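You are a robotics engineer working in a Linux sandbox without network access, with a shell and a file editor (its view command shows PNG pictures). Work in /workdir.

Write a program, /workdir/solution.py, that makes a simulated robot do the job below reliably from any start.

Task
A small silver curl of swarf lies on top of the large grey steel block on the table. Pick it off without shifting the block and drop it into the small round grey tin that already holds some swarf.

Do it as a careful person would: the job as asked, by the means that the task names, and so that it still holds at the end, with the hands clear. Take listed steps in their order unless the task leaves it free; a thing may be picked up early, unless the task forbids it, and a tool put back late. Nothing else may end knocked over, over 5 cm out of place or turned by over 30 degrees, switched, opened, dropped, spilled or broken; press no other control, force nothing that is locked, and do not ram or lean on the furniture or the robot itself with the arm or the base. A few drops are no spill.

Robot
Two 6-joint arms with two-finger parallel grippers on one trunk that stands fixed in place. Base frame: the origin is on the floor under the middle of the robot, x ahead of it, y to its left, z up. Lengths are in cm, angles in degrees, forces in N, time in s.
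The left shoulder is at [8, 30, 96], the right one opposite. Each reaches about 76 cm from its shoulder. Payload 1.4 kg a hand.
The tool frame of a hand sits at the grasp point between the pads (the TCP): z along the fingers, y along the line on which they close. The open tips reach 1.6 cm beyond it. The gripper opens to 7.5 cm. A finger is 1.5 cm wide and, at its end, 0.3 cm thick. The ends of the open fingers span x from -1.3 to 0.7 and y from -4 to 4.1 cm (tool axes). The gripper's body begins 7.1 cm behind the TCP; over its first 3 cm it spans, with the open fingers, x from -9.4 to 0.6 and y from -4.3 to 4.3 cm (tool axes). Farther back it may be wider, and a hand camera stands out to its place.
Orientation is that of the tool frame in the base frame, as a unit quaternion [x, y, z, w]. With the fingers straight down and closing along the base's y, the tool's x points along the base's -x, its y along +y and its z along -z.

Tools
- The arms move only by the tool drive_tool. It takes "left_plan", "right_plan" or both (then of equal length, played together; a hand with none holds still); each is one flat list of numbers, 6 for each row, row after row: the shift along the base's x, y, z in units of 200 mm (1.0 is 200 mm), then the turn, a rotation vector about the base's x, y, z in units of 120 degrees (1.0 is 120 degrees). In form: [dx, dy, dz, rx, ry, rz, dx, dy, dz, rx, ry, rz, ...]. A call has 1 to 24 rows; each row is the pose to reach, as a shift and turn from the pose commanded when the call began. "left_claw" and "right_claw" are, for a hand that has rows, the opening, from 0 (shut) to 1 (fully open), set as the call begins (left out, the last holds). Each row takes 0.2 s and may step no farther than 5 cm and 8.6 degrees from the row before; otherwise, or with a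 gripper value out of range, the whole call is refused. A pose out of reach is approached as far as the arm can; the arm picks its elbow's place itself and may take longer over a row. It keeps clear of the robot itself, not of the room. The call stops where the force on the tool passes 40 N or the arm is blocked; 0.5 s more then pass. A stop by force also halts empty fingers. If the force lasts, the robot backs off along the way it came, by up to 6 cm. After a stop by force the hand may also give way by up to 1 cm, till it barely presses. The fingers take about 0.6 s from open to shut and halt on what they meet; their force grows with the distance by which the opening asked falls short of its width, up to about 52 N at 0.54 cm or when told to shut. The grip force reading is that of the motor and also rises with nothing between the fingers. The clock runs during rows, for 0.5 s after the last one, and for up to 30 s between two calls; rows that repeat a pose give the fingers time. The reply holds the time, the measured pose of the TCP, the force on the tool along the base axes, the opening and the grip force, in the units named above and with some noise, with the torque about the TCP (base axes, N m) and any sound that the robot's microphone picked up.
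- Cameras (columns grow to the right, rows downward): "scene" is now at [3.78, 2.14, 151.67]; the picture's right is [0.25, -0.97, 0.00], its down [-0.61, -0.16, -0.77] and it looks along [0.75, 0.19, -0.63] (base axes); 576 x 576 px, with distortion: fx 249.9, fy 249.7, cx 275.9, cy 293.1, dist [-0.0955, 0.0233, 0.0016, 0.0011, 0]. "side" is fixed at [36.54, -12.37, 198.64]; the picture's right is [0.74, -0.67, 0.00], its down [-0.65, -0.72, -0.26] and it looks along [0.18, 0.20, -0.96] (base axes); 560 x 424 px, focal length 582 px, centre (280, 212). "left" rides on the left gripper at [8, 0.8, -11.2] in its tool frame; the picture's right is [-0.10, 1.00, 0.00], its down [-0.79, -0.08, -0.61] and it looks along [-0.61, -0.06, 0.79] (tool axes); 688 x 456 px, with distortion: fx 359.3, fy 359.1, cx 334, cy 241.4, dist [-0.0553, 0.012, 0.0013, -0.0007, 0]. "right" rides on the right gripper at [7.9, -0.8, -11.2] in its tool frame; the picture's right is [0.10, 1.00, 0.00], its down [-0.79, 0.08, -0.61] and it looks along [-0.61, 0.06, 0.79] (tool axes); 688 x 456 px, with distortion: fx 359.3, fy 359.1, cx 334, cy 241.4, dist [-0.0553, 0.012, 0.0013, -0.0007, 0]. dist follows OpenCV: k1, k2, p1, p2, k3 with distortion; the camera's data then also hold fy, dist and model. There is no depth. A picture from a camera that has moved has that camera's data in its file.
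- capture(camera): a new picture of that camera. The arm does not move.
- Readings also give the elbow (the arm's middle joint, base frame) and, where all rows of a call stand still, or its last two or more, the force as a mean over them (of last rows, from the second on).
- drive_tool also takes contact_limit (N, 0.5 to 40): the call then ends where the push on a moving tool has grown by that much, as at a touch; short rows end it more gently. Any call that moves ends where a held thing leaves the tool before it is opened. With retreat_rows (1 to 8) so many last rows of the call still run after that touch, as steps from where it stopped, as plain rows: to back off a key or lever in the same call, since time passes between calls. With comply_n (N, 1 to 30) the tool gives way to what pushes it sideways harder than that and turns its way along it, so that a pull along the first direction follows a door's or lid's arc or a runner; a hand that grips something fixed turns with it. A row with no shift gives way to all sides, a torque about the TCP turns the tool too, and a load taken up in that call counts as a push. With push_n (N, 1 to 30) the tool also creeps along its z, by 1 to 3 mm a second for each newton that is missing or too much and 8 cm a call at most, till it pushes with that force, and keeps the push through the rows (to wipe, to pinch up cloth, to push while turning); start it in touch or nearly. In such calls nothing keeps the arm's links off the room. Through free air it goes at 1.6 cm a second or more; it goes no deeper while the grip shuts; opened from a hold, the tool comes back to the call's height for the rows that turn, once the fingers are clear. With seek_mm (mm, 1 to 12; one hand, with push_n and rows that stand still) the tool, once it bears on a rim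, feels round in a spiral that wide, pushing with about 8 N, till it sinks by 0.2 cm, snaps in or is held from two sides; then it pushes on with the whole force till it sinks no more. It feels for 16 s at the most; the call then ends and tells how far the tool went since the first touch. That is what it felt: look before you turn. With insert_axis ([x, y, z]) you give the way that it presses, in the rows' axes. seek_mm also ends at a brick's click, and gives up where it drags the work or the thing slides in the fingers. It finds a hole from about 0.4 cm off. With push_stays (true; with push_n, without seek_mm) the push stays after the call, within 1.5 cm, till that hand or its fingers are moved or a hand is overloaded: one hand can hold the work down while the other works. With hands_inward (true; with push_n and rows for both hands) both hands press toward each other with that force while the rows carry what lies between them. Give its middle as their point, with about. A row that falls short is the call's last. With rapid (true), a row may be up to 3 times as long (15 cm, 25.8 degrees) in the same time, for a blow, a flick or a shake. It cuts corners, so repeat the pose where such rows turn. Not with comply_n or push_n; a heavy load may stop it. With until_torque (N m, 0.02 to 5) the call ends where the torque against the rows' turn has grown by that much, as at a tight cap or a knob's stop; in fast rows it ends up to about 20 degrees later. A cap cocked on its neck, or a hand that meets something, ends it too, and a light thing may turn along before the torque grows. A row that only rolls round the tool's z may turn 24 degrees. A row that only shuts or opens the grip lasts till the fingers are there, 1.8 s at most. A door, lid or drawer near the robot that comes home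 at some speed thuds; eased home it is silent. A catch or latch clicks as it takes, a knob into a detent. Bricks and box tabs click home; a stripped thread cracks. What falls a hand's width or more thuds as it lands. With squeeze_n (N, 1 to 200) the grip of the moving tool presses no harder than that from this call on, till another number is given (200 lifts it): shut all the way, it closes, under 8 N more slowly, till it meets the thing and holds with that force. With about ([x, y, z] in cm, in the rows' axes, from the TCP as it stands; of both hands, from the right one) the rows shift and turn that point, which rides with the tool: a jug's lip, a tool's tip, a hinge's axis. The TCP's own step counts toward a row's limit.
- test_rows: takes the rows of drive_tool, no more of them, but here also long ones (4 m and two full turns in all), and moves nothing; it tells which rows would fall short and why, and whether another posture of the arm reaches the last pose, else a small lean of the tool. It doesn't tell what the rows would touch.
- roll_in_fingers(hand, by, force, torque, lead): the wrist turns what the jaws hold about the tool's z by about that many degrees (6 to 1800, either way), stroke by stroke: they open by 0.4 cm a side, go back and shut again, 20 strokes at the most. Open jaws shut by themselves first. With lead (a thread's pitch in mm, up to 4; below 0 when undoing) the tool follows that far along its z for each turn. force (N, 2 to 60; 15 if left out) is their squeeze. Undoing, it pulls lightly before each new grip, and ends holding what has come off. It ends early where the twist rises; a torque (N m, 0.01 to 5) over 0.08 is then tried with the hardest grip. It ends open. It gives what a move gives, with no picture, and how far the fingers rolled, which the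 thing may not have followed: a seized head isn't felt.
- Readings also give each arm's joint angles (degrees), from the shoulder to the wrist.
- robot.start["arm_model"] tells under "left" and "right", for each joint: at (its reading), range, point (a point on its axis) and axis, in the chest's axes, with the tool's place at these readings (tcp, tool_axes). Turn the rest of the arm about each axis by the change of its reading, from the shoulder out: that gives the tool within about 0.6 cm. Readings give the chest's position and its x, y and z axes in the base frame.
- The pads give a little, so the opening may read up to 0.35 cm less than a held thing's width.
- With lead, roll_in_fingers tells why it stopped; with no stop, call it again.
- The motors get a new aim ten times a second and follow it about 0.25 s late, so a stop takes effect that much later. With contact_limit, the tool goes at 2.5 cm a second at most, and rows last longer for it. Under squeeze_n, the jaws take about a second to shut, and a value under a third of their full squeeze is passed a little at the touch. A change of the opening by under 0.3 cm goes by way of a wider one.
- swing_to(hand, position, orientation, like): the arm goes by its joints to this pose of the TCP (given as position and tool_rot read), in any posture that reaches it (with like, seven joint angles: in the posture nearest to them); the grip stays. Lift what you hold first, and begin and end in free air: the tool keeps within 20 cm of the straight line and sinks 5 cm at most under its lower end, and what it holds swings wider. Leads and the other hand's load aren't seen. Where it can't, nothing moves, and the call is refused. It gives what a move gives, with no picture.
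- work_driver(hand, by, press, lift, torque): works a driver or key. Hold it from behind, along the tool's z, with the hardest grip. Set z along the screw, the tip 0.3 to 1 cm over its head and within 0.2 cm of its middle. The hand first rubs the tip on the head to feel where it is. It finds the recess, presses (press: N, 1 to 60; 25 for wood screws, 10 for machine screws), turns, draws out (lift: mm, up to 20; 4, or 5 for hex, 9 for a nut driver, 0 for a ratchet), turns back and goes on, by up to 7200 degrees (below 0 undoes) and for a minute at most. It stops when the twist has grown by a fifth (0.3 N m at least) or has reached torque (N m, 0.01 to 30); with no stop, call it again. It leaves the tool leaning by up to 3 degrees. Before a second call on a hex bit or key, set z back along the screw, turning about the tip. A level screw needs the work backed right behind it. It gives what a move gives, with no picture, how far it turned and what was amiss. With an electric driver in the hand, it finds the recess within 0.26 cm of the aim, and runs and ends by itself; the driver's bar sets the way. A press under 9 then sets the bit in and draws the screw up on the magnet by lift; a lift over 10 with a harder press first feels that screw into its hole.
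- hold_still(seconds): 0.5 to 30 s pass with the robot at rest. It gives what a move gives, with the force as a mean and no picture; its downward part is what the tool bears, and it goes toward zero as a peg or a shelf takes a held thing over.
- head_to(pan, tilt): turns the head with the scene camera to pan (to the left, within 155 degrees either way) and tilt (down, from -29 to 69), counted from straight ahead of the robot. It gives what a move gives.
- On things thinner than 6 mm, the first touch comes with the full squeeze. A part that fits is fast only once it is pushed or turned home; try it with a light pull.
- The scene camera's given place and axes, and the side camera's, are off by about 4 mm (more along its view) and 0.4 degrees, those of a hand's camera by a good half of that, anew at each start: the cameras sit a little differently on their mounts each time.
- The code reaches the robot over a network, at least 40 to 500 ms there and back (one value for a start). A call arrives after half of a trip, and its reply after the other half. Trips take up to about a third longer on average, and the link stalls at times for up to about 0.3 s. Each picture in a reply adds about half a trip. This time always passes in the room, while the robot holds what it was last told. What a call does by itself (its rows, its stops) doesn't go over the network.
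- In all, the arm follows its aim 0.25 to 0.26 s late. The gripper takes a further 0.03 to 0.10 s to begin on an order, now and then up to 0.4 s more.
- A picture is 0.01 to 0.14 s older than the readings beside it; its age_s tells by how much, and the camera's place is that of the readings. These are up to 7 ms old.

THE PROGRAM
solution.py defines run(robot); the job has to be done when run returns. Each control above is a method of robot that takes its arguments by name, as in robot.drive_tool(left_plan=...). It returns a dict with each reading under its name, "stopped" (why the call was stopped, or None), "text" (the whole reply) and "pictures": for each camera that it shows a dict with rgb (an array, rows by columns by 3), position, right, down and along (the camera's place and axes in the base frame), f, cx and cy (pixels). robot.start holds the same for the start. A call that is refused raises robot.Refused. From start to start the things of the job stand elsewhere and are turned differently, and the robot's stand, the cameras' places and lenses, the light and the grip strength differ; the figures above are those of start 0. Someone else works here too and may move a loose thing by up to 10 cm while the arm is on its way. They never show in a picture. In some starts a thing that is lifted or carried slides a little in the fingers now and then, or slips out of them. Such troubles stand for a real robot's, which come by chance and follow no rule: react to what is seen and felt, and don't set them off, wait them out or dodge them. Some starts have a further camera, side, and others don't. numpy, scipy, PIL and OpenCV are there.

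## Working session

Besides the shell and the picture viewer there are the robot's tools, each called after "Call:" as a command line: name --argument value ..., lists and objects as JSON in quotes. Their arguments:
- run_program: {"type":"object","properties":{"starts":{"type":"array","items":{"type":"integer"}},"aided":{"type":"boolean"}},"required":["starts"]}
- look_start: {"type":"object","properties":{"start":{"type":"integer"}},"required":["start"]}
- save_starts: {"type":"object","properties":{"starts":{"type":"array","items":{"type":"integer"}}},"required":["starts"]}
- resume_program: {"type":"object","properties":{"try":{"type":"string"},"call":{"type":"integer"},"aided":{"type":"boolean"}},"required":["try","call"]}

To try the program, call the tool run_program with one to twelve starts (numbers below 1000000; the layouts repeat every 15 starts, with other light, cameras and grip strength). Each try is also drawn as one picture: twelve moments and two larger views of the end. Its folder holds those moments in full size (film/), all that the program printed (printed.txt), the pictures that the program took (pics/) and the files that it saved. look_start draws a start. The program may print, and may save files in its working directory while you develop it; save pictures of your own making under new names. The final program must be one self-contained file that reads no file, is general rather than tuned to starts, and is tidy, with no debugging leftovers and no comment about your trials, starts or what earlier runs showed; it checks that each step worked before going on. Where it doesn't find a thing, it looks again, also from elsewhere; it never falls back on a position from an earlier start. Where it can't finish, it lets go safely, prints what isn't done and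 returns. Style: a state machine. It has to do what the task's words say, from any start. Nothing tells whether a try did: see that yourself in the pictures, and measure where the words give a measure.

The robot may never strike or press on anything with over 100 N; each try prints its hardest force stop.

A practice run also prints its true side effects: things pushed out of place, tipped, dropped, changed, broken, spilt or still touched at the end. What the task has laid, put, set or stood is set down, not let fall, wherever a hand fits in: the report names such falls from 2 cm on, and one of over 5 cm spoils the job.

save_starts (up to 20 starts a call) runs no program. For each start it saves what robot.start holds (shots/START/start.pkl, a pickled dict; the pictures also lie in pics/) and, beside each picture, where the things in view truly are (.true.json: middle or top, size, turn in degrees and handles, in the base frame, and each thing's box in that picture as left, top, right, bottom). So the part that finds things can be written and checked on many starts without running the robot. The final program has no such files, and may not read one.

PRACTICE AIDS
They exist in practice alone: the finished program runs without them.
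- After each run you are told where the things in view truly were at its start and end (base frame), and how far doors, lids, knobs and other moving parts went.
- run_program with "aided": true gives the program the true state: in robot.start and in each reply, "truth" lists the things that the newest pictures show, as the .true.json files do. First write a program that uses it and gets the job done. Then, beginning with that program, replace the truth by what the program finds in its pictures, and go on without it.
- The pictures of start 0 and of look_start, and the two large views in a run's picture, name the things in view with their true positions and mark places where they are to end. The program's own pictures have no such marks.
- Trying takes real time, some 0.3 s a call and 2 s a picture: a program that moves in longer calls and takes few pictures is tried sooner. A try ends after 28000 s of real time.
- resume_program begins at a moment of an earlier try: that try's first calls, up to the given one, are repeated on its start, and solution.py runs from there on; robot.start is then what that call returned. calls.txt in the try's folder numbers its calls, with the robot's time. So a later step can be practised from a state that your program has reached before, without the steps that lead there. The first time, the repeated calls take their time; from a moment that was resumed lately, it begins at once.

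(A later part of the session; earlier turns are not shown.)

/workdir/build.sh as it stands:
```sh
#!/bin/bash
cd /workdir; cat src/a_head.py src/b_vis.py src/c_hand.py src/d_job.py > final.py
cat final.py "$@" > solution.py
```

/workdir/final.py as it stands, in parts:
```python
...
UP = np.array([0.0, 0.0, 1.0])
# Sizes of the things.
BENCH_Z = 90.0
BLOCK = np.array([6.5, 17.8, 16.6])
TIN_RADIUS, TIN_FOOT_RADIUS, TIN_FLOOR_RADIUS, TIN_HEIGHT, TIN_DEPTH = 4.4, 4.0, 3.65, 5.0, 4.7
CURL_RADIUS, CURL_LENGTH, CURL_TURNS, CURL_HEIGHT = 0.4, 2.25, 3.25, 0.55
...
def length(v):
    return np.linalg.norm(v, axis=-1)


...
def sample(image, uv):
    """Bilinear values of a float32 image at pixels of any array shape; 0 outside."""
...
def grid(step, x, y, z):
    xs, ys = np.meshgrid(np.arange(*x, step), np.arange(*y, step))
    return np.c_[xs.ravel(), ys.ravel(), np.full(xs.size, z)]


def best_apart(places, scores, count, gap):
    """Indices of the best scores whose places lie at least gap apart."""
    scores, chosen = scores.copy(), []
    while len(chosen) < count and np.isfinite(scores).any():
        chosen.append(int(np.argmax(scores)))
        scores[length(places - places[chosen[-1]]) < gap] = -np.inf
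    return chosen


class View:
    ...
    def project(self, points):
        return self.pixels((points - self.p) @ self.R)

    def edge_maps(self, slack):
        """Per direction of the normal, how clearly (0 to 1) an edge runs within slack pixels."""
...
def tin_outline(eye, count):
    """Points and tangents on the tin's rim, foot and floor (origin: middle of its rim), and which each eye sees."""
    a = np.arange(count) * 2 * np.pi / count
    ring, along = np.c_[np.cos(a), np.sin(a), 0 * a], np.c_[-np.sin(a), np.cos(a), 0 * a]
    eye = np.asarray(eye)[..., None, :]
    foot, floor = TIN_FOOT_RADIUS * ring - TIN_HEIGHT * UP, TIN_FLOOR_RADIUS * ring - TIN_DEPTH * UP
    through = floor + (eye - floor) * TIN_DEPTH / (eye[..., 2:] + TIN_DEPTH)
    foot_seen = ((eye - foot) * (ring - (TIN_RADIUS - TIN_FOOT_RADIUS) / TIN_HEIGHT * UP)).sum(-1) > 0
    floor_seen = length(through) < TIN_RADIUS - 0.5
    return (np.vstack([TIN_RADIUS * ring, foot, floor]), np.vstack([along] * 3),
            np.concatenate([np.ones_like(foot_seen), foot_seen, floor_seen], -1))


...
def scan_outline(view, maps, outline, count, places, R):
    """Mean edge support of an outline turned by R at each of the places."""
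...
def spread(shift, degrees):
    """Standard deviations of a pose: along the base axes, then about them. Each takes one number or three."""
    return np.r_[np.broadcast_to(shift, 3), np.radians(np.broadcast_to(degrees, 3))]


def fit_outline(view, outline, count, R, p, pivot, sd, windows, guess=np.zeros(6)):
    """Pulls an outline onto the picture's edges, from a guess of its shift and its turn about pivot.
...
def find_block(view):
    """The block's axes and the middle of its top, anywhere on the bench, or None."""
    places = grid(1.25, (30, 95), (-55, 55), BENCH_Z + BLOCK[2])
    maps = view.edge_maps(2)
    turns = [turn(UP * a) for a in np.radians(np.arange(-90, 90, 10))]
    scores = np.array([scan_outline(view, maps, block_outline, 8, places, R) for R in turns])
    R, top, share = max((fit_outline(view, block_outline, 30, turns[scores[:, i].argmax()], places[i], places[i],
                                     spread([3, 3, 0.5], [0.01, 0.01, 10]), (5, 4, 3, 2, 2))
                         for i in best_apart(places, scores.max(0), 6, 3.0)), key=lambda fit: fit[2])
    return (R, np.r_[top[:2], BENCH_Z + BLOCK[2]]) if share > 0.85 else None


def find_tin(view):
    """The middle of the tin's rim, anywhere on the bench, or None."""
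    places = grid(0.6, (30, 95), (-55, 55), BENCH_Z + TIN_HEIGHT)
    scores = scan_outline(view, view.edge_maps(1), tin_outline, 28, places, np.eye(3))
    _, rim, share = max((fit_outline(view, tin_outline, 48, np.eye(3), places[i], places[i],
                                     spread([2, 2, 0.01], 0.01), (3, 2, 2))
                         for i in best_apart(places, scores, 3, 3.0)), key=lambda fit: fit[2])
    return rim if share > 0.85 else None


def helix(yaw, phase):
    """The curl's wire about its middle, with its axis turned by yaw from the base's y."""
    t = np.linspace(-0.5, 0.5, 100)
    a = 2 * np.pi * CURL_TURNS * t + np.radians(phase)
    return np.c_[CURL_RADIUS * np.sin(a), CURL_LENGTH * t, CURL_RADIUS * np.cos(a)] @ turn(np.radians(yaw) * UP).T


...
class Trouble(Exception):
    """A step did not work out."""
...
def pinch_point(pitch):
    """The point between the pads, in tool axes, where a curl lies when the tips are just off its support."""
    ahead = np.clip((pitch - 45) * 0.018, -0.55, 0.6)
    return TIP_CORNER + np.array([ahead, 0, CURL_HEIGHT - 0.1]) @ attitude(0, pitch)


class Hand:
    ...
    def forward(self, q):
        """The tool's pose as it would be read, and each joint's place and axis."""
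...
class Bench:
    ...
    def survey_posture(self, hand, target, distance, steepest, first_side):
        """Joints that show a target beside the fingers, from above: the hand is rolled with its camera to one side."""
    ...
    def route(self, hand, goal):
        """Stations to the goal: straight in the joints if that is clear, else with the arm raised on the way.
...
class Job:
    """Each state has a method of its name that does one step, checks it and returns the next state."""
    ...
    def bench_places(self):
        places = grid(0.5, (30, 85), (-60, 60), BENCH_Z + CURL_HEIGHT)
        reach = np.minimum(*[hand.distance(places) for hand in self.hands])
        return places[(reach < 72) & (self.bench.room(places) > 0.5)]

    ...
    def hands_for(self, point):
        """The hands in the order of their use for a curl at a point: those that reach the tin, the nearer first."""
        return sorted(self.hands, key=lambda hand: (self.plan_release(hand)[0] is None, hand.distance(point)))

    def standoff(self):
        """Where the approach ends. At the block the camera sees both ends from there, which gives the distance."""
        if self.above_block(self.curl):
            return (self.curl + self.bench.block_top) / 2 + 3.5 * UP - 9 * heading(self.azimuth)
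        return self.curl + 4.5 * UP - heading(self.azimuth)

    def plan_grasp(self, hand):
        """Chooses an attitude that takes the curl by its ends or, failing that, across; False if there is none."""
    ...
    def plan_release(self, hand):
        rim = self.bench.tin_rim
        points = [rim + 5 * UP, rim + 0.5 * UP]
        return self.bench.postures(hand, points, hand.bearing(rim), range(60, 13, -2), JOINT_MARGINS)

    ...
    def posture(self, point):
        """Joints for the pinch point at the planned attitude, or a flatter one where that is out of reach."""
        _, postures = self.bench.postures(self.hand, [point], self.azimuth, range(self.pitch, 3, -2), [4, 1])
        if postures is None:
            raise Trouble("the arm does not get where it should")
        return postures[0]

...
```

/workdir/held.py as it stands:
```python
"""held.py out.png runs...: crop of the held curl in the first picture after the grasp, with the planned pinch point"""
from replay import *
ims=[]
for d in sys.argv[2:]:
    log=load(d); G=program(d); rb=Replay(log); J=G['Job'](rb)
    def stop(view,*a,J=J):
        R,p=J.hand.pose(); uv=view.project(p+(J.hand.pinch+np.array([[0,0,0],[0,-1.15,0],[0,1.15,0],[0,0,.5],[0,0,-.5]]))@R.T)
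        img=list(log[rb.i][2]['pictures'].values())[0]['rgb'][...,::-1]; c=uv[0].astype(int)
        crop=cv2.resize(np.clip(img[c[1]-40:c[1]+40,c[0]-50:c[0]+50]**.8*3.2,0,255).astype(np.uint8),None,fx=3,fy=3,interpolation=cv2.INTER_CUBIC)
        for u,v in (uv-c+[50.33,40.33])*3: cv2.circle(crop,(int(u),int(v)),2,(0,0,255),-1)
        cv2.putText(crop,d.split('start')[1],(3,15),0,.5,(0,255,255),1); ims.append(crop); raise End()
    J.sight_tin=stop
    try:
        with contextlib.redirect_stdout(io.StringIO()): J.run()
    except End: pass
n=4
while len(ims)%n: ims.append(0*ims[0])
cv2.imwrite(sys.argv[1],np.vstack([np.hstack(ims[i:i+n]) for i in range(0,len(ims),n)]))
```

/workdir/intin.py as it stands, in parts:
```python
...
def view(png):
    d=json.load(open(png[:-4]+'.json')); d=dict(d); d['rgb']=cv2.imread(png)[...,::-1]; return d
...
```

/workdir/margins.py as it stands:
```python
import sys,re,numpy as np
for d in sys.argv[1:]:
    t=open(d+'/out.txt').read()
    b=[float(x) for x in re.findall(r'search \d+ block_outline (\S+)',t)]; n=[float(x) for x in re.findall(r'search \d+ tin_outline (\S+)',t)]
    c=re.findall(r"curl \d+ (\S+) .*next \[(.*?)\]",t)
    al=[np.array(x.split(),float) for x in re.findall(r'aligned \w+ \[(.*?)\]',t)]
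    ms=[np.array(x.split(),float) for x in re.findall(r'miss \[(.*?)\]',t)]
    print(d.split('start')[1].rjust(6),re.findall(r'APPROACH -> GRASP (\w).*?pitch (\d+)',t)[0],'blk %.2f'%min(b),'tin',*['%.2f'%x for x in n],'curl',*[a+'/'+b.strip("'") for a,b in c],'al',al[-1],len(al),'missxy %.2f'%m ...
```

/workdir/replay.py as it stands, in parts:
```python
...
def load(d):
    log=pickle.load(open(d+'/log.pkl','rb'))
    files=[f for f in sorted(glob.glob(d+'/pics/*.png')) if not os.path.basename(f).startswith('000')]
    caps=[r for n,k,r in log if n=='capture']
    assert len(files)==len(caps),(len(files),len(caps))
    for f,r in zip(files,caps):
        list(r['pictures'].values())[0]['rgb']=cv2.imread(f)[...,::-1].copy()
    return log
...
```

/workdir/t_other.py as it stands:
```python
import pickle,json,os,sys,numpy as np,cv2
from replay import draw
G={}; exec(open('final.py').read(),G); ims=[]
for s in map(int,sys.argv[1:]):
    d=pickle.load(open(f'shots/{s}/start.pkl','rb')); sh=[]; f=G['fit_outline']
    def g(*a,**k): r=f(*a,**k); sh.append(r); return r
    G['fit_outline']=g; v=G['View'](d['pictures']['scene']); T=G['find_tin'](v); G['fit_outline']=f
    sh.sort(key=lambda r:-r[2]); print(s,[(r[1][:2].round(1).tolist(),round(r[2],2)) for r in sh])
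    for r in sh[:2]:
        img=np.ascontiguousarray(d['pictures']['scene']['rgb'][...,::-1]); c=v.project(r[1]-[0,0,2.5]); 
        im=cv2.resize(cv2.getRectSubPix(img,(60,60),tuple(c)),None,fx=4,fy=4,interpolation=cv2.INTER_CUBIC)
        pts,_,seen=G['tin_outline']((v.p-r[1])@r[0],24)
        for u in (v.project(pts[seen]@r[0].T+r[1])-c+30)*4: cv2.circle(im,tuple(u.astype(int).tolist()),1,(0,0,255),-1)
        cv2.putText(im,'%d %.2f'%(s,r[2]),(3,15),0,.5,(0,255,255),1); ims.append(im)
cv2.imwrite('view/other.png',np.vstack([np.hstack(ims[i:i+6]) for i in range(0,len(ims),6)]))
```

```bash
cd /workdir && rm -rf src_v3 && cp -r src src_v3 && python3 - <<'EOF'
p='src/b_vis.py'; t=open(p).read()
old=t[t.index('def find_tin(view):'):t.index('def helix(')]
new='''def find_tin(view):
    """The middle of the tin's rim, or None. It may be anywhere on the bench that is darker than what lies round it."""
    places = grid(0.6, (30, 95), (-55, 55), BENCH_Z + TIN_HEIGHT)
    ring = TIN_RADIUS * circle(24)
    mouth, around = (np.median(sample(view.grey, view.project(places[:, None] + k * ring)), 1) for k in (0.7, 1.5))
    places = places[mouth <= around]
    scores = scan_outline(view, view.edge_maps(1), tin_outline, 28, places, np.eye(3))
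    _, rim, share = max((fit_outline(view, tin_outline, 48, np.eye(3), places[i], places[i],
                                     spread([2, 2, 0.01], 0.01), (3, 2, 2))
                         for i in best_apart(places, scores, 3, 3.0)), key=lambda fit: fit[2])
    return rim if share > 0.8 else None


'''
t=t.replace(old,new)
t=t.replace("BENCH_Z + BLOCK[2]]) if share > 0.85 else None","BENCH_Z + BLOCK[2]]) if share > 0.82 else None")
t=t.replace('''    a = np.arange(count) * 2 * np.pi / count
    ring, along = np.c_[np.cos(a), np.sin(a), 0 * a], np.c_[-np.sin(a), np.cos(a), 0 * a]
''','''    ring = circle(count)
    along = np.cross(UP, ring)
''')
t=t.replace('''def best_apart(''','''def circle(count):
    angles = np.arange(count) * 2 * np.pi / count
    return np.c_[np.cos(angles), np.sin(angles), np.zeros(count)]


def best_apart(''')
open(p,'w').write(t)
EOF
./build.sh trace.py; awk 'length>120' final.py; sed -i 's/odd=.*/odd=(R[:,1]<.89)|(R[:,2]>.8)|~(R[:,3]<2.5)|(R[:,4]<.88)|(R[:,5]>.7)|~(R[:,6]<2.5)|(R[:,7:9].min(1)<.78)/' t_shots.py; time python3 t_shots.py
```

```text
start blk other err tin other err calL calR bright(scene,left,right)
0 [ 0.88  0.52  0.1   0.86  0.44  0.02  0.92  0.88 80.47 78.06 73.11]
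5 [ 0.92  0.57  0.2   0.89  0.48  0.14  0.93  0.91 86.56 80.65 78.68]
50 [  0.97   0.66   0.83   0.96   0.58   0.66   0.97   0.95 100.4   96.61  95.74]
95 [  0.99   0.76   1.57   0.98   0.7    1.21   1.     1.   129.83 122.62 113.29]
100 [  0.99   0.8    2.03   0.99   0.79   2.18   1.     1.   141.79 143.6  119.87]
[[   4.      0.95    0.64    0.84    0.98    0.74    0.81    0.97    0.91   94.48  101.51   95.21]
 [7002.      0.98    0.6     2.03    0.97    0.79    2.18    0.96    0.94   99.72   82.72   92.67]
 [7010.      0.88    0.73    0.88    0.92    0.57    1.09    0.97    0.94   93.19   98.86   83.95]
 [7013.      0.96    0.6     0.55    0.95    0.71    0.7     0.95    0.95   96.3    97.28   93.08]
 [7015.      0.96    0.7     0.55    0.86    0.61    0.16    0.95    0.96  129.61  115.63  109.46]
 [7021.      0.97    0.68    0.89    0.91    0.72    0.7     0.99    0.95   96.17  105.07  103.68]
 [7054.      0.88    0.61    1.      0.97    0.68    0.49    0.97    0.96  141.79  104.9   112.35]]
real	1m15.801s
user	2m14.214s
sys	0m14.389s
```

```bash
cd /workdir && python3 t_other.py 7002 4 7013 7021 7054 7015
```

```text
7002 [([45.5, -8.2], 0.97), ([92.0, 20.0], 0.79), ([81.0, -27.6], 0.42)]
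4 [([53.2, -21.9], 0.98), ([89.6, 14.1], 0.74), ([77.8, -32.3], 0.55)]
7013 [([43.0, -9.2], 0.95), ([90.2, 14.7], 0.71), ([78.1, -32.0], 0.6)]
7021 [([51.0, -8.5], 0.91), ([93.4, 18.3], 0.72), ([82.0, -28.1], 0.6)]
7054 [([53.0, -21.1], 0.97), ([89.5, 14.1], 0.68), ([81.8, -54.4], 0.52)]
7015 [([54.3, -14.3], 0.86), ([65.0, -44.3], 0.61), ([80.9, -54.4], 0.55)]
```

```bash
cd /workdir && python3 - <<'EOF'
import re
p='src/b_vis.py'; t=open(p).read()
t=t.replace("grid(1.25, (30, 95), (-55, 55), ","grid(1.25, *WORK_AREA, ").replace("grid(0.6, (30, 95), (-55, 55), ","grid(0.6, *WORK_AREA, ")
t=t.replace('''"""The block's axes and the middle of its top, anywhere on the bench, or None."""''','''"""The block's axes and the middle of its top, anywhere in the work area, or None."""''')
t=t.replace('''"""The middle of the tin's rim, or None. It may be anywhere on the bench that is darker than what lies round it."""''','''"""The middle of the tin's rim, at any place in the work area that is darker than what lies round it, or None."""''')
open(p,'w').write(t)
p='src/d_job.py'; t=open(p).read()
t=t.replace("grid(0.5, (30, 85), (-60, 60), ","grid(0.5, *WORK_AREA, ")
open(p,'w').write(t)
p='src/a_head.py'; t=open(p).read()
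t=t.replace("BENCH_Z = 90.0\n","BENCH_Z = 90.0\nWORK_AREA = ((30, 84), (-60, 60))  # The ranges in x and y of the bench before the robot that the arms get to.\n")
open(p,'w').write(t)
EOF
./build.sh trace.py; awk 'length>120' final.py; time python3 t_shots.py
```

```text
start blk other err tin other err calL calR bright(scene,left,right)
0 [ 0.88  0.48  0.1   0.86  0.41  0.03  0.92  0.88 80.47 78.06 73.11]
5 [ 0.92  0.55  0.2   0.91  0.48  0.13  0.93  0.91 86.56 80.65 78.68]
50 [  0.97   0.65   0.83   0.95   0.56   0.64   0.97   0.95 100.4   96.61  95.74]
95 [  0.99   0.73   1.57   0.98   0.64   1.22   1.     1.   129.83 122.62 113.29]
100 [  0.99   0.79   2.03   0.99   0.7    2.19   1.     1.   141.79 143.6  119.87]
[[  16.      0.98    0.68    1.02    0.98    0.7     1.21    1.      0.96  114.5   102.    110.74]
 [  18.      0.98    0.79    0.38    0.94    0.7     0.42    0.97    0.93   97.2    96.1    98.38]
 [7010.      0.88    0.73    0.88    0.92    0.56    1.09    0.97    0.94   93.19   98.86   83.95]
 [7040.      0.95    0.63    0.71    0.86    0.54    0.12    0.95    0.88  106.95  104.77  103.57]
 [7041.      0.96    0.62    1.59    0.87    0.51    0.96    0.97    0.98   83.7    79.99   85.53]
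 [7054.      0.88    0.61    1.      0.98    0.53    0.46    0.97    0.96  141.79  104.9   112.35]]
real	1m10.296s
user	2m3.948s
sys	0m13.429s
```

Call:
run_program --starts '[7002,7010,7015,7025,7041,7045,7050,7054,7056,7012,7018,7019]'

```text
start 7002: the program ran to its end; ended at 89 s after 43 calls; force stops 0; side effects: none; picture: runs/023_start7002/film.png
truly, at the start (base frame, cm): swarf curl middle [51.1, 14.0, 107.1], turned -90.0 degrees; swarf tin middle [43.4, -8.7, 92.5], turned -13.0 degrees; swarf curl middle [42.9, -10.6, 90.9], turned -22.0 degrees; swarf curl middle [43.5, -9.4, 90.9], turned -16.0 degrees; large grey steel block middle [52.8, 20.0, 98.3], turned -90.0 degrees; swarf curl middle [44.2, -6.8, 90.9], turned -4.0 degrees; paint brush middle [68.0, -36.0, 90.8], turned -82.0 degrees; red T-handle vice wrench middle [62.7, -5.1, 91.2], turned -85.0 degrees
truly, at the end (base frame, cm): swarf curl middle [43.4, -8.9, 92.0], turned -134.0 degrees; swarf tin middle [43.4, -8.7, 92.5], turned -13.0 degrees; large grey steel block middle [52.8, 20.0, 98.3], turned -90.0 degrees; swarf curl middle [42.9, -10.6, 90.9], turned -22.0 degrees; swarf curl middle [43.5, -9.4, 90.9], turned -16.0 degrees; paint brush middle [68.0, -36.0, 90.8], turned -82.0 degrees; swarf curl middle [43.6, -8.0, 90.9], turned -10.0 degrees; swarf curl middle [44.2, -6.8, 90.9], turned -4.0 degrees
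Done: the curl is in the tin.

start 7010: the program ran to its end; ended at 91 s after 43 calls; force stops 0; side effects: none; picture: runs/023_start7010/film.png
truly, at the start (base frame, cm): swarf curl middle [47.8, 4.0, 107.1], turned -90.0 degrees; swarf tin middle [42.1, -11.5, 92.5], turned 57.0 degrees; swarf curl middle [41.5, -11.1, 90.9], turned 60.0 degrees; swarf curl middle [43.8, -12.6, 90.9], turned 48.0 degrees; swarf curl middle [42.8, -11.6, 90.9], turned 54.0 degrees; swarf curl middle [40.5, -10.1, 90.9], turned 66.0 degrees; large grey steel block middle [49.5, 10.0, 98.3], turned -90.0 degrees; red T-handle vice wrench middle [59.4, -15.1, 91.2], turned -85.0 degrees; paint brush middle [68.0, -46.0, 90.8], turned -82.0 degrees
truly, at the end (base frame, cm): swarf curl middle [41.5, -10.8, 92.0], turned -138.0 degrees; swarf tin middle [42.1, -11.5, 92.5], turned 57.0 degrees; swarf curl middle [43.8, -12.6, 90.9], turned 48.0 degrees; swarf curl middle [42.8, -11.6, 90.9], turned 54.0 degrees; swarf curl middle [41.5, -11.1, 90.9], turned 60.0 degrees; large grey steel block middle [49.5, 10.0, 98.3], turned -90.0 degrees; swarf curl middle [40.5, -10.1, 90.9], turned 66.0 degrees; paint brush middle [68.0, -46.0, 90.8], turned -82.0 degrees; red T-handle vice wrench middle [59.4, -15.1, 91.2], turned -85.0 degrees; blue shop rag middle [72.2, 46.8, 90.1], its own corners [[60.6, 57.7, 90.1], [61.2, 35.9, 90.1], [83.2, 36.4, 90.1], [82.6, 58.2, 90.1]], 100% lying open
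Done: the curl is in the tin.

start 7015: the program ran to its end; ended at 88 s after 43 calls; force stops 0; side effects: none; picture: runs/023_start7015/film.png
truly, at the start (base frame, cm): swarf curl middle [64.6, 9.0, 107.1], turned -90.0 degrees; swarf tin middle [54.5, -14.3, 92.5], turned -153.0 degrees; swarf curl middle [55.2, -16.3, 90.9], turned -144.0 degrees; swarf curl middle [53.9, -13.9, 90.9], turned -156.0 degrees; swarf curl middle [54.8, -14.9, 90.9], turned -150.0 degrees; swarf curl middle [53.6, -12.5, 90.9], turned -162.0 degrees; paint brush middle [68.0, -41.0, 90.8], turned -82.0 degrees; large grey steel block middle [66.3, 15.0, 98.3], turned -90.0 degrees
truly, at the end (base frame, cm): swarf curl middle [53.3, -13.7, 92.0], turned -123.0 degrees; swarf tin middle [54.5, -14.3, 92.5], turned -153.0 degrees; paint brush middle [68.0, -41.0, 90.8], turned -82.0 degrees; swarf curl middle [55.2, -16.3, 90.9], turned -144.0 degrees; swarf curl middle [54.8, -14.9, 90.9], turned -150.0 degrees; swarf curl middle [53.9, -13.9, 90.9], turned -156.0 degrees; swarf curl middle [53.6, -12.5, 90.9], turned -162.0 degrees
truly, parts that move: front vice jaw slides from -12 (shut) to 22 (open) mm: 0.4 at the start, 0.4 to 0.4 on the way, 0.4 at the end; red plate lock lever turns from 0 (shut) to 60 (open) degrees: 0 at the start, 0 to 0 on the way, 0 at the end; brass vice spindle turns from -3960 (shut) to 2160 (open) degrees: -65 at the start, -65 to -65 on the way, -65 at the end
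Done: the curl is in the tin.

start 7025: the program ran to its end; ended at 92 s after 43 calls; force stops 0; side effects: none; picture: runs/023_start7025/film.png
truly, at the start (base frame, cm): swarf curl middle [47.8, 4.0, 107.1], turned -90.0 degrees; swarf tin middle [42.1, -11.5, 92.5], turned 57.0 degrees; swarf curl middle [41.5, -11.1, 90.9], turned 60.0 degrees; swarf curl middle [43.8, -12.6, 90.9], turned 48.0 degrees; swarf curl middle [42.8, -11.6, 90.9], turned 54.0 degrees; swarf curl middle [40.5, -10.1, 90.9], turned 66.0 degrees; large grey steel block middle [49.5, 10.0, 98.3], turned -90.0 degrees; red T-handle vice wrench middle [59.4, -15.1, 91.2], turned -85.0 degrees; paint brush middle [68.0, -46.0, 90.8], turned -82.0 degrees
truly, at the end (base frame, cm): swarf curl middle [41.3, -10.9, 92.0], turned -134.0 degrees; swarf tin middle [42.1, -11.5, 92.5], turned 57.0 degrees; swarf curl middle [43.8, -12.6, 90.9], turned 48.0 degrees; swarf curl middle [42.8, -11.6, 90.9], turned 54.0 degrees; swarf curl middle [41.5, -11.1, 90.9], turned 60.0 degrees; large grey steel block middle [49.5, 10.0, 98.3], turned -90.0 degrees; swarf curl middle [40.5, -10.1, 90.9], turned 66.0 degrees; paint brush middle [68.0, -46.0, 90.8], turned -82.0 degrees; red T-handle vice wrench middle [59.4, -15.1, 91.2], turned -85.0 degrees; blue shop rag middle [72.2, 46.8, 90.1], its own corners [[60.6, 57.7, 90.1], [61.2, 35.9, 90.1], [83.2, 36.4, 90.1], [82.6, 58.2, 90.1]], 100% lying open
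Done: the curl is in the tin.

start 7041: the program ran to its end; ended at 93 s after 43 calls; force stops 0; side effects: none; picture: runs/023_start7041/film.png
truly, at the start (base frame, cm): swarf curl middle [63.3, 16.1, 107.1], turned -90.0 degrees; swarf tin middle [46.3, 9.5, 92.5], turned 111.0 degrees; swarf curl middle [44.3, 9.0, 90.9], turned 120.0 degrees; swarf curl middle [45.6, 9.2, 90.9], turned 114.0 degrees; swarf curl middle [46.8, 10.0, 90.9], turned 108.0 degrees; swarf curl middle [48.2, 10.2, 90.9], turned 102.0 degrees; large grey steel block middle [65.0, 22.1, 98.3], turned -90.0 degrees
truly, at the end (base frame, cm): swarf curl middle [46.5, 9.4, 92.0], turned -110.0 degrees; swarf tin middle [46.3, 9.5, 92.5], turned 111.0 degrees; swarf curl middle [44.3, 9.0, 90.9], turned 120.0 degrees; swarf curl middle [46.8, 10.0, 90.9], turned 108.0 degrees; swarf curl middle [45.6, 9.2, 90.9], turned 114.0 degrees; swarf curl middle [48.2, 10.2, 90.9], turned 102.0 degrees; large grey steel block middle [65.0, 22.1, 98.3], turned -90.0 degrees; paint brush middle [73.0, -46.0, 90.8], turned -82.0 degrees
truly, parts that move: front vice jaw slides from -12 (shut) to 22 (open) mm: 0.4 at the start, 0.4 to 0.4 on the way, 0.4 at the end
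Done: the curl is in the tin.

start 7045: the program ran to its end; ended at 91 s after 43 calls; force stops 0; side effects: none; picture: runs/023_start7045/film.png
truly, at the start (base frame, cm): swarf curl middle [64.6, 9.0, 107.1], turned -90.0 degrees; swarf tin middle [54.5, -14.3, 92.5], turned -153.0 degrees; swarf curl middle [55.2, -16.3, 90.9], turned -144.0 degrees; swarf curl middle [53.9, -13.9, 90.9], turned -156.0 degrees; swarf curl middle [54.8, -14.9, 90.9], turned -150.0 degrees; swarf curl middle [53.6, -12.5, 90.9], turned -162.0 degrees; paint brush middle [68.0, -41.0, 90.8], turned -82.0 degrees; large grey steel block middle [66.3, 15.0, 98.3], turned -90.0 degrees
truly, at the end (base frame, cm): swarf curl middle [52.2, -12.4, 92.0], turned -139.0 degrees; swarf tin middle [54.5, -14.3, 92.5], turned -153.0 degrees; paint brush middle [68.0, -41.0, 90.8], turned -82.0 degrees; swarf curl middle [55.2, -16.3, 90.9], turned -144.0 degrees; swarf curl middle [54.8, -14.9, 90.9], turned -150.0 degrees; swarf curl middle [53.9, -13.9, 90.9], turned -156.0 degrees; swarf curl middle [53.6, -12.5, 90.9], turned -162.0 degrees
truly, parts that move: front vice jaw slides from -12 (shut) to 22 (open) mm: 0.4 at the start, 0.4 to 0.4 on the way, 0.4 at the end; red plate lock lever turns from 0 (shut) to 60 (open) degrees: 0 at the start, 0 to 0 on the way, 0 at the end; brass vice spindle turns from -3960 (shut) to 2160 (open) degrees: -65 at the start, -65 to -65 on the way, -65 at the end
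Done: the curl is in the tin.

start 7050: the program ran to its end; ended at 99 s after 43 calls; force stops 0; side effects: none; picture: runs/023_start7050/film.png
truly, at the start (base frame, cm): swarf tin middle [56.4, -4.9, 92.5], turned -163.0 degrees; paint brush middle [68.0, -41.0, 90.8], turned -82.0 degrees; large grey steel block middle [66.2, 15.0, 98.3], turned -90.0 degrees
truly, at the end (base frame, cm): swarf curl middle [55.5, -4.2, 92.0], turned -126.0 degrees; swarf tin middle [56.4, -4.9, 92.5], turned -163.0 degrees; paint brush middle [68.0, -41.0, 90.8], turned -82.0 degrees
truly, parts that move: front vice jaw slides from -12 (shut) to 22 (open) mm: 0.4 at the start, 0.4 to 0.4 on the way, 0.4 at the end; red plate lock lever turns from 0 (shut) to 60 (open) degrees: 0 at the start, 0 to 0 on the way, 0 at the end; brass vice spindle turns from -3960 (shut) to 2160 (open) degrees: -65 at the start, -65 to -65 on the way, -65 at the end
Done: the curl is in the tin.

start 7054: the program ran to its end; ended at 100 s after 44 calls; force stops 0; side effects: none; picture: runs/023_start7054/film.png
truly, at the start (base frame, cm): swarf curl middle [58.3, 3.7, 107.1], turned -90.0 degrees; swarf tin middle [52.6, -21.4, 92.5], turned -133.0 degrees; swarf curl middle [51.1, -20.0, 90.9], turned -142.0 degrees; swarf curl middle [51.9, -21.2, 90.9], turned -136.0 degrees; swarf curl middle [53.1, -21.9, 90.9], turned -130.0 degrees; swarf curl middle [53.9, -23.0, 90.9], turned -124.0 degrees; large grey steel block middle [60.0, 9.7, 98.3], turned -90.0 degrees; red T-handle vice wrench middle [69.9, -15.4, 91.2], turned -85.0 degrees; paint brush middle [68.0, -41.0, 90.8], turned -82.0 degrees
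truly, at the end (base frame, cm): swarf curl middle [52.5, -21.3, 92.0], turned -140.0 degrees; swarf tin middle [52.6, -21.4, 92.5], turned -133.0 degrees; swarf curl middle [51.9, -21.2, 90.9], turned -136.0 degrees; swarf curl middle [53.9, -23.0, 90.9], turned -124.0 degrees; swarf curl middle [53.1, -21.9, 90.9], turned -130.0 degrees; swarf curl middle [51.1, -20.0, 90.9], turned -142.0 degrees; paint brush middle [68.0, -41.0, 90.8], turned -82.0 degrees
truly, parts that move: red plate lock lever turns from 0 (shut) to 60 (open) degrees: 0 at the start, 0 to 0 on the way, 0 at the end
Done: the curl is in the tin.

start 7056: the program ran to its end; ended at 88 s after 43 calls; force stops 0; side effects: none; picture: runs/023_start7056/film.png
truly, at the start (base frame, cm): swarf curl middle [63.3, 16.1, 107.1], turned -90.0 degrees; swarf tin middle [46.3, 9.5, 92.5], turned 111.0 degrees; swarf curl middle [44.3, 9.0, 90.9], turned 120.0 degrees; swarf curl middle [45.6, 9.2, 90.9], turned 114.0 degrees; swarf curl middle [46.8, 10.0, 90.9], turned 108.0 degrees; swarf curl middle [48.2, 10.2, 90.9], turned 102.0 degrees; large grey steel block middle [65.0, 22.1, 98.3], turned -90.0 degrees
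truly, at the end (base frame, cm): swarf curl middle [46.6, 8.9, 92.0], turned -105.0 degrees; swarf tin middle [46.3, 9.5, 92.5], turned 111.0 degrees; swarf curl middle [44.3, 9.0, 90.9], turned 120.0 degrees; swarf curl middle [46.9, 10.0, 90.9], turned 108.0 degrees; swarf curl middle [45.6, 9.2, 90.9], turned 114.0 degrees; swarf curl middle [48.2, 10.2, 90.9], turned 102.0 degrees; large grey steel block middle [65.0, 22.1, 98.3], turned -90.0 degrees
truly, parts that move: front vice jaw slides from -12 (shut) to 22 (open) mm: 0.4 at the start, 0.4 to 0.4 on the way, 0.4 at the end
Done: the curl is in the tin.

start 7012: the program ran to its end; ended at 92 s after 43 calls; force stops 0; side effects: none; picture: runs/023_start7012/film.png
truly, at the start (base frame, cm): swarf curl middle [67.8, 4.0, 107.1], turned -90.0 degrees; swarf tin middle [54.4, -3.3, 92.5], turned 66.0 degrees; swarf curl middle [53.8, -3.0, 90.9], turned 69.0 degrees; swarf curl middle [52.7, -2.2, 90.9], turned 75.0 degrees; swarf curl middle [56.2, -4.1, 90.9], turned 57.0 degrees; swarf curl middle [55.1, -3.3, 90.9], turned 63.0 degrees; large grey steel block middle [69.5, 10.0, 98.3], turned -90.0 degrees; red T-handle vice wrench middle [79.4, -15.1, 91.2], turned -85.0 degrees
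truly, at the end (base frame, cm): swarf curl middle [54.8, -2.8, 92.0], turned -119.0 degrees; swarf tin middle [54.4, -3.3, 92.5], turned 66.0 degrees
Done: the curl is in the tin.

start 7018: the program ran to its end; ended at 109 s after 43 calls; force stops 0; side effects: none; picture: runs/023_start7018/film.png
truly, at the start (base frame, cm): swarf curl middle [67.8, 9.0, 107.1], turned -90.0 degrees; swarf tin middle [45.6, -5.5, 92.5], turned -116.0 degrees; swarf curl middle [44.9, -5.5, 90.9], turned -119.0 degrees; swarf curl middle [43.8, -4.6, 90.9], turned -125.0 degrees; swarf curl middle [47.3, -6.7, 90.9], turned -107.0 degrees; swarf curl middle [46.2, -5.8, 90.9], turned -113.0 degrees; paint brush middle [68.0, -41.0, 90.8], turned -82.0 degrees; large grey steel block middle [69.5, 15.0, 98.3], turned -90.0 degrees
truly, at the end (base frame, cm): swarf curl middle [45.9, -5.8, 92.0], turned -133.0 degrees; swarf tin middle [45.6, -5.5, 92.5], turned -116.0 degrees; paint brush middle [68.0, -41.0, 90.8], turned -82.0 degrees; swarf curl middle [47.3, -6.7, 90.9], turned -107.0 degrees; swarf curl middle [44.9, -5.5, 90.9], turned -119.0 degrees; swarf curl middle [46.2, -5.8, 90.9], turned -113.0 degrees; swarf curl middle [43.8, -4.6, 90.9], turned -125.0 degrees
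truly, parts that move: front vice jaw slides from -12 (shut) to 22 (open) mm: 0.4 at the start, 0.4 to 0.4 on the way, 0.4 at the end; red plate lock lever turns from 0 (shut) to 60 (open) degrees: 0 at the start, 0 to 0 on the way, 0 at the end; brass vice spindle turns from -3960 (shut) to 2160 (open) degrees: -65 at the start, -65 to -65 on the way, -65 at the end; back vice jaw slides from -12 (shut) to 22 (open) mm: 0.4 at the start, 0.4 to 0.4 on the way, 0.4 at the end
Done: the curl is in the tin.

start 7019: the program ran to its end; ended at 93 s after 44 calls; force stops 0; side effects: none; picture: runs/023_start7019/film.png
truly, at the start (base frame, cm): swarf curl middle [52.0, 9.0, 107.1], turned -90.0 degrees; swarf tin middle [43.5, -18.6, 92.5], turned 159.0 degrees; swarf curl middle [43.3, -19.3, 90.9], turned 162.0 degrees; swarf curl middle [43.5, -17.9, 90.9], turned 156.0 degrees; swarf curl middle [44.2, -16.7, 90.9], turned 150.0 degrees; large grey steel block middle [53.7, 15.0, 98.3], turned -90.0 degrees; red T-handle vice wrench middle [63.6, -10.1, 91.2], turned -85.0 degrees; paint brush middle [68.0, -41.0, 90.8], turned -82.0 degrees
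truly, at the end (base frame, cm): swarf curl middle [43.8, -19.7, 92.0], turned -177.0 degrees; swarf tin middle [43.5, -18.6, 92.5], turned 159.0 degrees; swarf curl middle [42.5, -20.4, 90.9], turned 168.0 degrees; swarf curl middle [43.3, -19.3, 90.9], turned 162.0 degrees; swarf curl middle [43.5, -17.9, 90.9], turned 156.0 degrees; swarf curl middle [44.2, -16.7, 90.9], turned 150.0 degrees; large grey steel block middle [53.7, 15.0, 98.3], turned -90.0 degrees; paint brush middle [68.0, -41.0, 90.8], turned -82.0 degrees; blue shop rag middle [72.2, 51.8, 90.1], its own corners [[60.6, 62.7, 90.1], [61.2, 40.9, 90.1], [83.2, 41.4, 90.1], [82.6, 63.2, 90.1]], 100% lying open
Done: the curl is in the tin.
```

```bash
cd /workdir && python3 margins.py runs/023* && grep -E "bring|search|== .* (CARRY|RELEASE)" runs/023_start7045/out.txt | tail -9 | cut -c1-170; grep -E "bring|search|== .* (CARRY|RELEASE)" runs/019_start654325/out.txt | tail -9 | cut -c1-170; python3 intin.py view/intin.png runs/023_start7045 runs/019_start654325 runs/019_start987656
```

```text
  7002 ('l', '42') blk 0.92 tin 0.95 0.85 0.96 curl 0.64/0.36 0.38/0.31 al [-0.09  0.1   0.05] 3 missxy 0.14 w 2.33 2.33 cal TT
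  7010 ('l', '40') blk 0.87 tin 0.88 0.83 0.94 curl 0.76/0.34 0.41/0.34 al [0.14 0.02 0.03] 3 missxy 0.17 w 2.3 2.3 cal TT
  7012 ('l', '14') blk 0.97 tin 0.90 0.90 0.91 curl 0.77/0.30 0.35/0.34 al [ 0.06  0.08 -0.01] 3 missxy 0.25 w 2.41 2.41 cal TT
  7015 ('l', '20') blk 0.92 tin 0.97 0.94 0.92 curl 0.81/0.37 0.32/0.29 al [0.19 0.1  0.04] 3 missxy 0.18 w 2.37 2.37 cal TT
  7018 ('l', '20') blk 0.90 tin 0.91 0.85 0.86 curl 0.80/0.38 0.29/0.29 al [ 0.11 -0.06  0.05] 3 missxy 0.22 w 2.34 2.34 cal TT
  7019 ('l', '42') blk 0.90 tin 0.98 0.86 0.94 curl 0.74/0.39 0.36/0.33 al [-0.04  0.09  0.01] 3 missxy 0.18 w 2.32 2.32 cal TT
  7025 ('l', '40') blk 0.89 tin 0.89 0.83 0.87 curl 0.77/0.40 0.42/0.37 al [ 0.13 -0.06  0.02] 3 missxy 0.20 w 2.34 2.34 cal TT
  7041 ('l', '34') blk 0.84 tin 0.82 0.78 0.82 curl 0.72/0.38 0.40/0.29 al [ 0.02 -0.02  0.05] 3 missxy 0.23 w 2.34 2.34 cal TT
  7045 ('l', '20') blk 0.95 tin 0.93 0.95 0.93 curl 0.79/0.36 0.37/0.31 al [-0.04  0.08  0.06] 3 missxy 0.13 w 2.33 2.33 cal TT
  7050 ('l', '24') blk 0.94 tin 0.91 0.91 0.98 curl 0.77/0.34 0.43/0.32 al [ 0.11 -0.02  0.07] 3 missxy 0.14 w 2.34 2.34 cal TT
  7054 ('l', '28') blk 0.90 tin 0.97 0.93 0.91 curl 0.69/0.39 0.34/0.31 al [0.1  0.03 0.02] 3 missxy 0.18 w 2.33 2.33 cal TT
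  7056 ('l', '34') blk 0.93 tin 0.88 0.81 0.80 curl 0.65/0.37 0.40/0.30 al [0.05 0.02 0.04] 3 missxy 0.13 w 2.32 2.32 cal TT
== 25 GRASP -> CARRY left curl [ 66.08   9.48 107.15] 3.0 az 3 pitch 20 tin [ 55.27 -13.65  95.  ] w 2.33 cpu 1.4
   search 29 tin_outline 0.93 [-0.01 -0.15  0.32] [ 0.59  1.14 -0.  ]
== 29 CARRY -> RELEASE left curl [ 66.08   9.48 107.15] 3.0 az -42 pitch 32 tin [ 55.25 -13.76  95.  ] w 2.33 cpu 0.7
   bring 31 [ 55.7  -14.16  97.5 ] miss [-0.12  0.04 -0.73] w 2.33
   search 32 tin_outline 0.95 [-0.21  0.34  0.04] [0.13 0.81 0.01]
   bring 34 [ 55.49 -13.82  94.42] miss [ 0.04  0.1  -0.34] w 2.33
   bring 37 [ 55.5  -13.76  99.08] miss [-0.03  0.02  0.12] w 3.32
== 37 RELEASE -> CHECK left curl [ 66.08   9.48 107.15] 3.0 az -42 pitch 32 tin [ 55.05 -13.43  95.  ] w 3.32 cpu 0.4
   search 41 tin_outline 0.93 [ 0.26  0.65 -0.04] [0.4  0.86 0.08]
== 25 GRASP -> CARRY left curl [ 65.85   9.62 107.15] 3.0 az 3 pitch 20 tin [ 55.7  -13.83  95.  ] w 2.32 cpu 1.6
   search 29 tin_outline 0.84 [-0.58  0.33  0.33] [-0.43  0.77  0.  ]
== 29 CARRY -> RELEASE left curl [ 65.85   9.62 107.15] 3.0 az -41 pitch 32 tin [ 55.09 -13.49  95.  ] w 2.32 cpu 1.3
   bring 31 [ 55.54 -13.89  97.5 ] miss [-0.13 -0.06 -0.23] w 2.32
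   search 32 tin_outline 0.95 [-0.16  0.19  0.13] [-0.04  0.53  0.  ]
   bring 34 [ 55.38 -13.7   94.42] miss [-0.06  0.02  0.18] w 2.32
   bring 37 [ 55.36 -13.67  99.58] miss [-0.02  0.07 -0.36] w 3.32
== 37 RELEASE -> CHECK left curl [ 65.85   9.62 107.15] 3.0 az -41 pitch 32 tin [ 54.93 -13.31  95.  ] w 3.32 cpu 0.4
   search 41 tin_outline 0.92 [ 0.08  0.34 -0.1 ] [0.29 0.59 0.04]
```

View /workdir/view/intin.png

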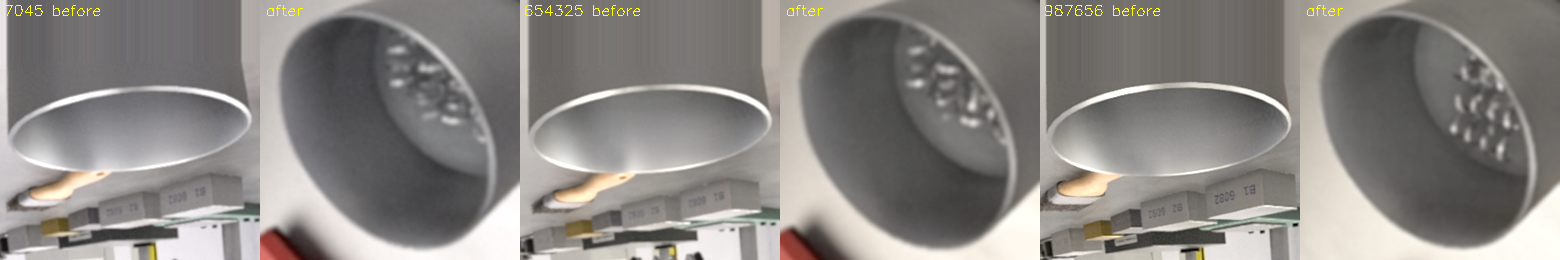

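```bash
cd /workdir && sed -i 's/^n=4/n=6/; s/fx=3,fy=3/fx=2.4,fy=2.4/; s/\[50.33,40.33\])\*3/[50.3,40.3])*2.4/' held.py && python3 held.py view/held.png runs/019* runs/023*
```

```text
(no output)
```

View /workdir/view/held.png

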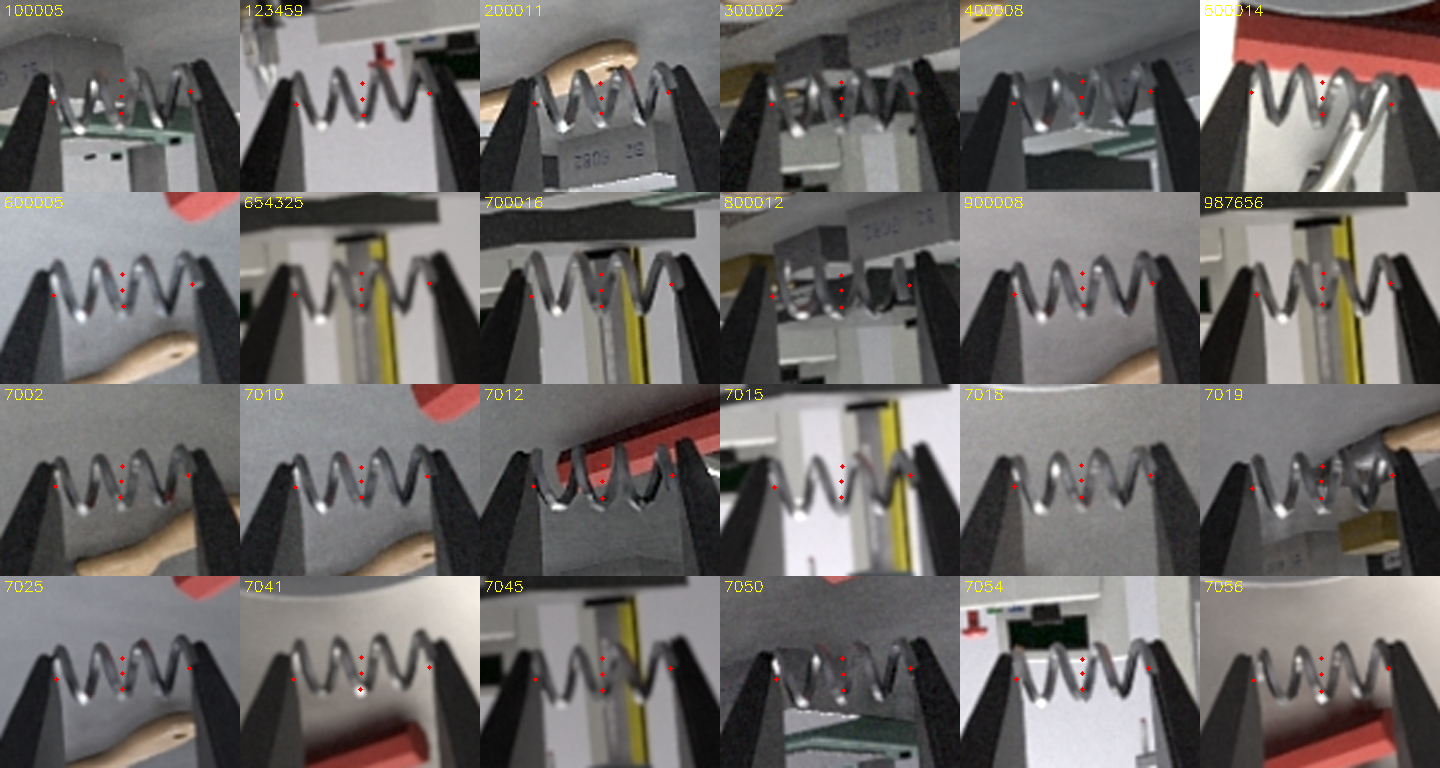

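```bash
cd /workdir && cat t_plan.py | head -40
```

```text
exec(open('final.py').read())
import pickle,json,time,sys,os
np.set_printoptions(precision=0,suppress=True,linewidth=200)
class Rb: pass
for s in range(15):
    d=pickle.load(open(f'shots/{s}/start.pkl','rb')); r=Rb(); r.start=d
    th=json.load(open(f'shots/{s}/pics/000_scene.true.json'))['things']
    b=np.array([t for t in th if 'block' in t['name']][0]['centre'])+[0,0,8.3]; tin=np.array([t for t in th if 'tin' in t['name']][0]['centre'])+[0,0,2.5]
    J=Job(r); B=J.bench; B.block_axes,B.block_top,B.tin_rim=np.eye(3),b,tin
    J.curl,J.curl_yaw=b+[-1.7,-6,.55],0.
    t=time.process_time(); H=J.hand=J.hands_for(b)[0]; ok=J.plan_grasp(H); t=time.process_time()-t
    H.pinch=pinch_point(J.pitch); q=J.posture(J.standoff()); R,p,_,_=H.forward(q); v=View(d['pictures'][H.side]); v.R,v.p=R@H.mount[0],R@H.mount[1]+p
    uv=v.project(b+np.array([[-3.25,-8.9,0],[-3.25,8.9,0],[-3.25,8.9,-3]])); p1=J.pitch
    J.azimuth=H.bearing(tin); J.pitch,_=J.plan_release(H); H.width=2.3
    print(s,H.side,'grasp',p1,q,uv.ravel(),'drop',J.pitch,'%.1f'%J.release_height(tin+.6*heading(J.azimuth)),'cpu %.1f'%t)
```

```bash
cd /workdir && cat > t_wide.py <<'EOF'
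exec(open('final.py').read())
import pickle,types,sys
from multiprocessing import Pool
d=pickle.load(open('shots/0/start.pkl','rb'))
def one(seed):
    g=np.random.default_rng(seed)
    while True:
        b=np.array([g.uniform(46,74),g.uniform(4,27),106.6]); tin=np.array([g.uniform(39,61),g.uniform(-29,14),95.])
        J=Job(types.SimpleNamespace(start=d)); B=J.bench; B.block_axes,B.block_top,B.tin_rim=np.eye(3),b,tin
        off=np.abs((tin-b)[:2])-BLOCK[:2]/2
        if length(np.maximum(off,0))>8.5 and (tin[0]<b[0] or off[1]>8): break
    J.curl,J.curl_yaw=b+[-1.7,-6,.55],0.
    try:
        H=J.hand=J.hands_for(b)[0]; H.q=H.home; H.R,H.p,_,_=H.forward(H.q)
        def go(q):
            if q is None: raise Trouble('no posture')
            B.route(H,q); H.q=q; H.R,H.p,_,_=H.forward(q)
        step='survey'; go(B.survey_posture(H,b,24,30,H.outward))
        step='grasp'
        if not J.plan_grasp(H): raise Trouble('none')
        H.pinch=pinch_point(J.pitch); go(J.posture(J.standoff())); gp=J.pitch; az=J.azimuth
        H.q=J.posture(J.curl+3*UP); H.R,H.p,_,_=H.forward(H.q)
        step='release'; pitch,ps=J.plan_release(H)
        if pitch is None: raise Trouble('none')
        go(ps[0]); step='check'; go(B.survey_posture(H,tin-5*UP,34,55,H.outward)); step='home'; go(H.home)
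        return 'ok',b[:2].round().tolist(),tin[:2].round().tolist(),H.side,gp,round(az),pitch
    except Trouble as t: return step+': '+str(t),b[:2].round().tolist(),tin[:2].round().tolist(),H.side,'other hand grasp',J.plan_grasp(J.hands[H.side=='left']),'release',[J.plan_release(h)[0] for h in J.hands]
if __name__=='__main__':
    with Pool(2) as p: R=p.map(one,range(160))
    print(Counter(r[0] for r in R))
    for r in sorted(R):
        if r[0]!='ok' or abs(r[5])>20: print(r)
EOF
time python3 t_wide.py
```

```text
Counter({'ok': 144, 'grasp: none': 15, 'release: none': 1})
('grasp: none', [62.0, 22.0], [55.0, -28.0], 'right', 'other hand grasp', True, 'release', [None, 60])
('grasp: none', [63.0, 17.0], [50.0, -29.0], 'right', 'other hand grasp', True, 'release', [None, 60])
('grasp: none', [65.0, 15.0], [58.0, -23.0], 'right', 'other hand grasp', True, 'release', [None, 58])
('grasp: none', [66.0, 20.0], [60.0, -26.0], 'right', 'other hand grasp', True, 'release', [None, 56])
('grasp: none', [68.0, 18.0], [55.0, -25.0], 'right', 'other hand grasp', True, 'release', [None, 60])
('grasp: none', [69.0, 25.0], [57.0, -22.0], 'right', 'other hand grasp', True, 'release', [None, 58])
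('grasp: none', [70.0, 24.0], [56.0, -28.0], 'right', 'other hand grasp', True, 'release', [None, 60])
('grasp: none', [71.0, 6.0], [45.0, -2.0], 'left', 'other hand grasp', False, 'release', [58, 60])
('grasp: none', [71.0, 6.0], [54.0, -9.0], 'left', 'other hand grasp', False, 'release', [40, 58])
('grasp: none', [72.0, 5.0], [57.0, -8.0], 'left', 'other hand grasp', False, 'release', [36, 52])
('grasp: none', [72.0, 6.0], [59.0, -27.0], 'right', 'other hand grasp', False, 'release', [None, 56])
('grasp: none', [72.0, 16.0], [60.0, -26.0], 'right', 'other hand grasp', True, 'release', [None, 54])
('grasp: none', [73.0, 9.0], [57.0, -23.0], 'right', 'other hand grasp', False, 'release', [None, 58])
('grasp: none', [73.0, 21.0], [57.0, -23.0], 'right', 'other hand grasp', True, 'release', [None, 58])
('grasp: none', [74.0, 5.0], [42.0, -9.0], 'left', 'other hand grasp', False, 'release', [56, 60])
('ok', [49.0, 23.0], [57.0, -28.0], 'right', 14, 90, 60)
('ok', [53.0, 22.0], [55.0, -27.0], 'right', 16, 75, 60)
('ok', [58.0, 17.0], [59.0, -18.0], 'right', 14, 75, 54)
('release: none', [64.0, 25.0], [56.0, -19.0], 'left', 'other hand grasp', False, 'release', [None, 58])
real	2m39.555s
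user	4m59.801s
sys	0m1.668s
```

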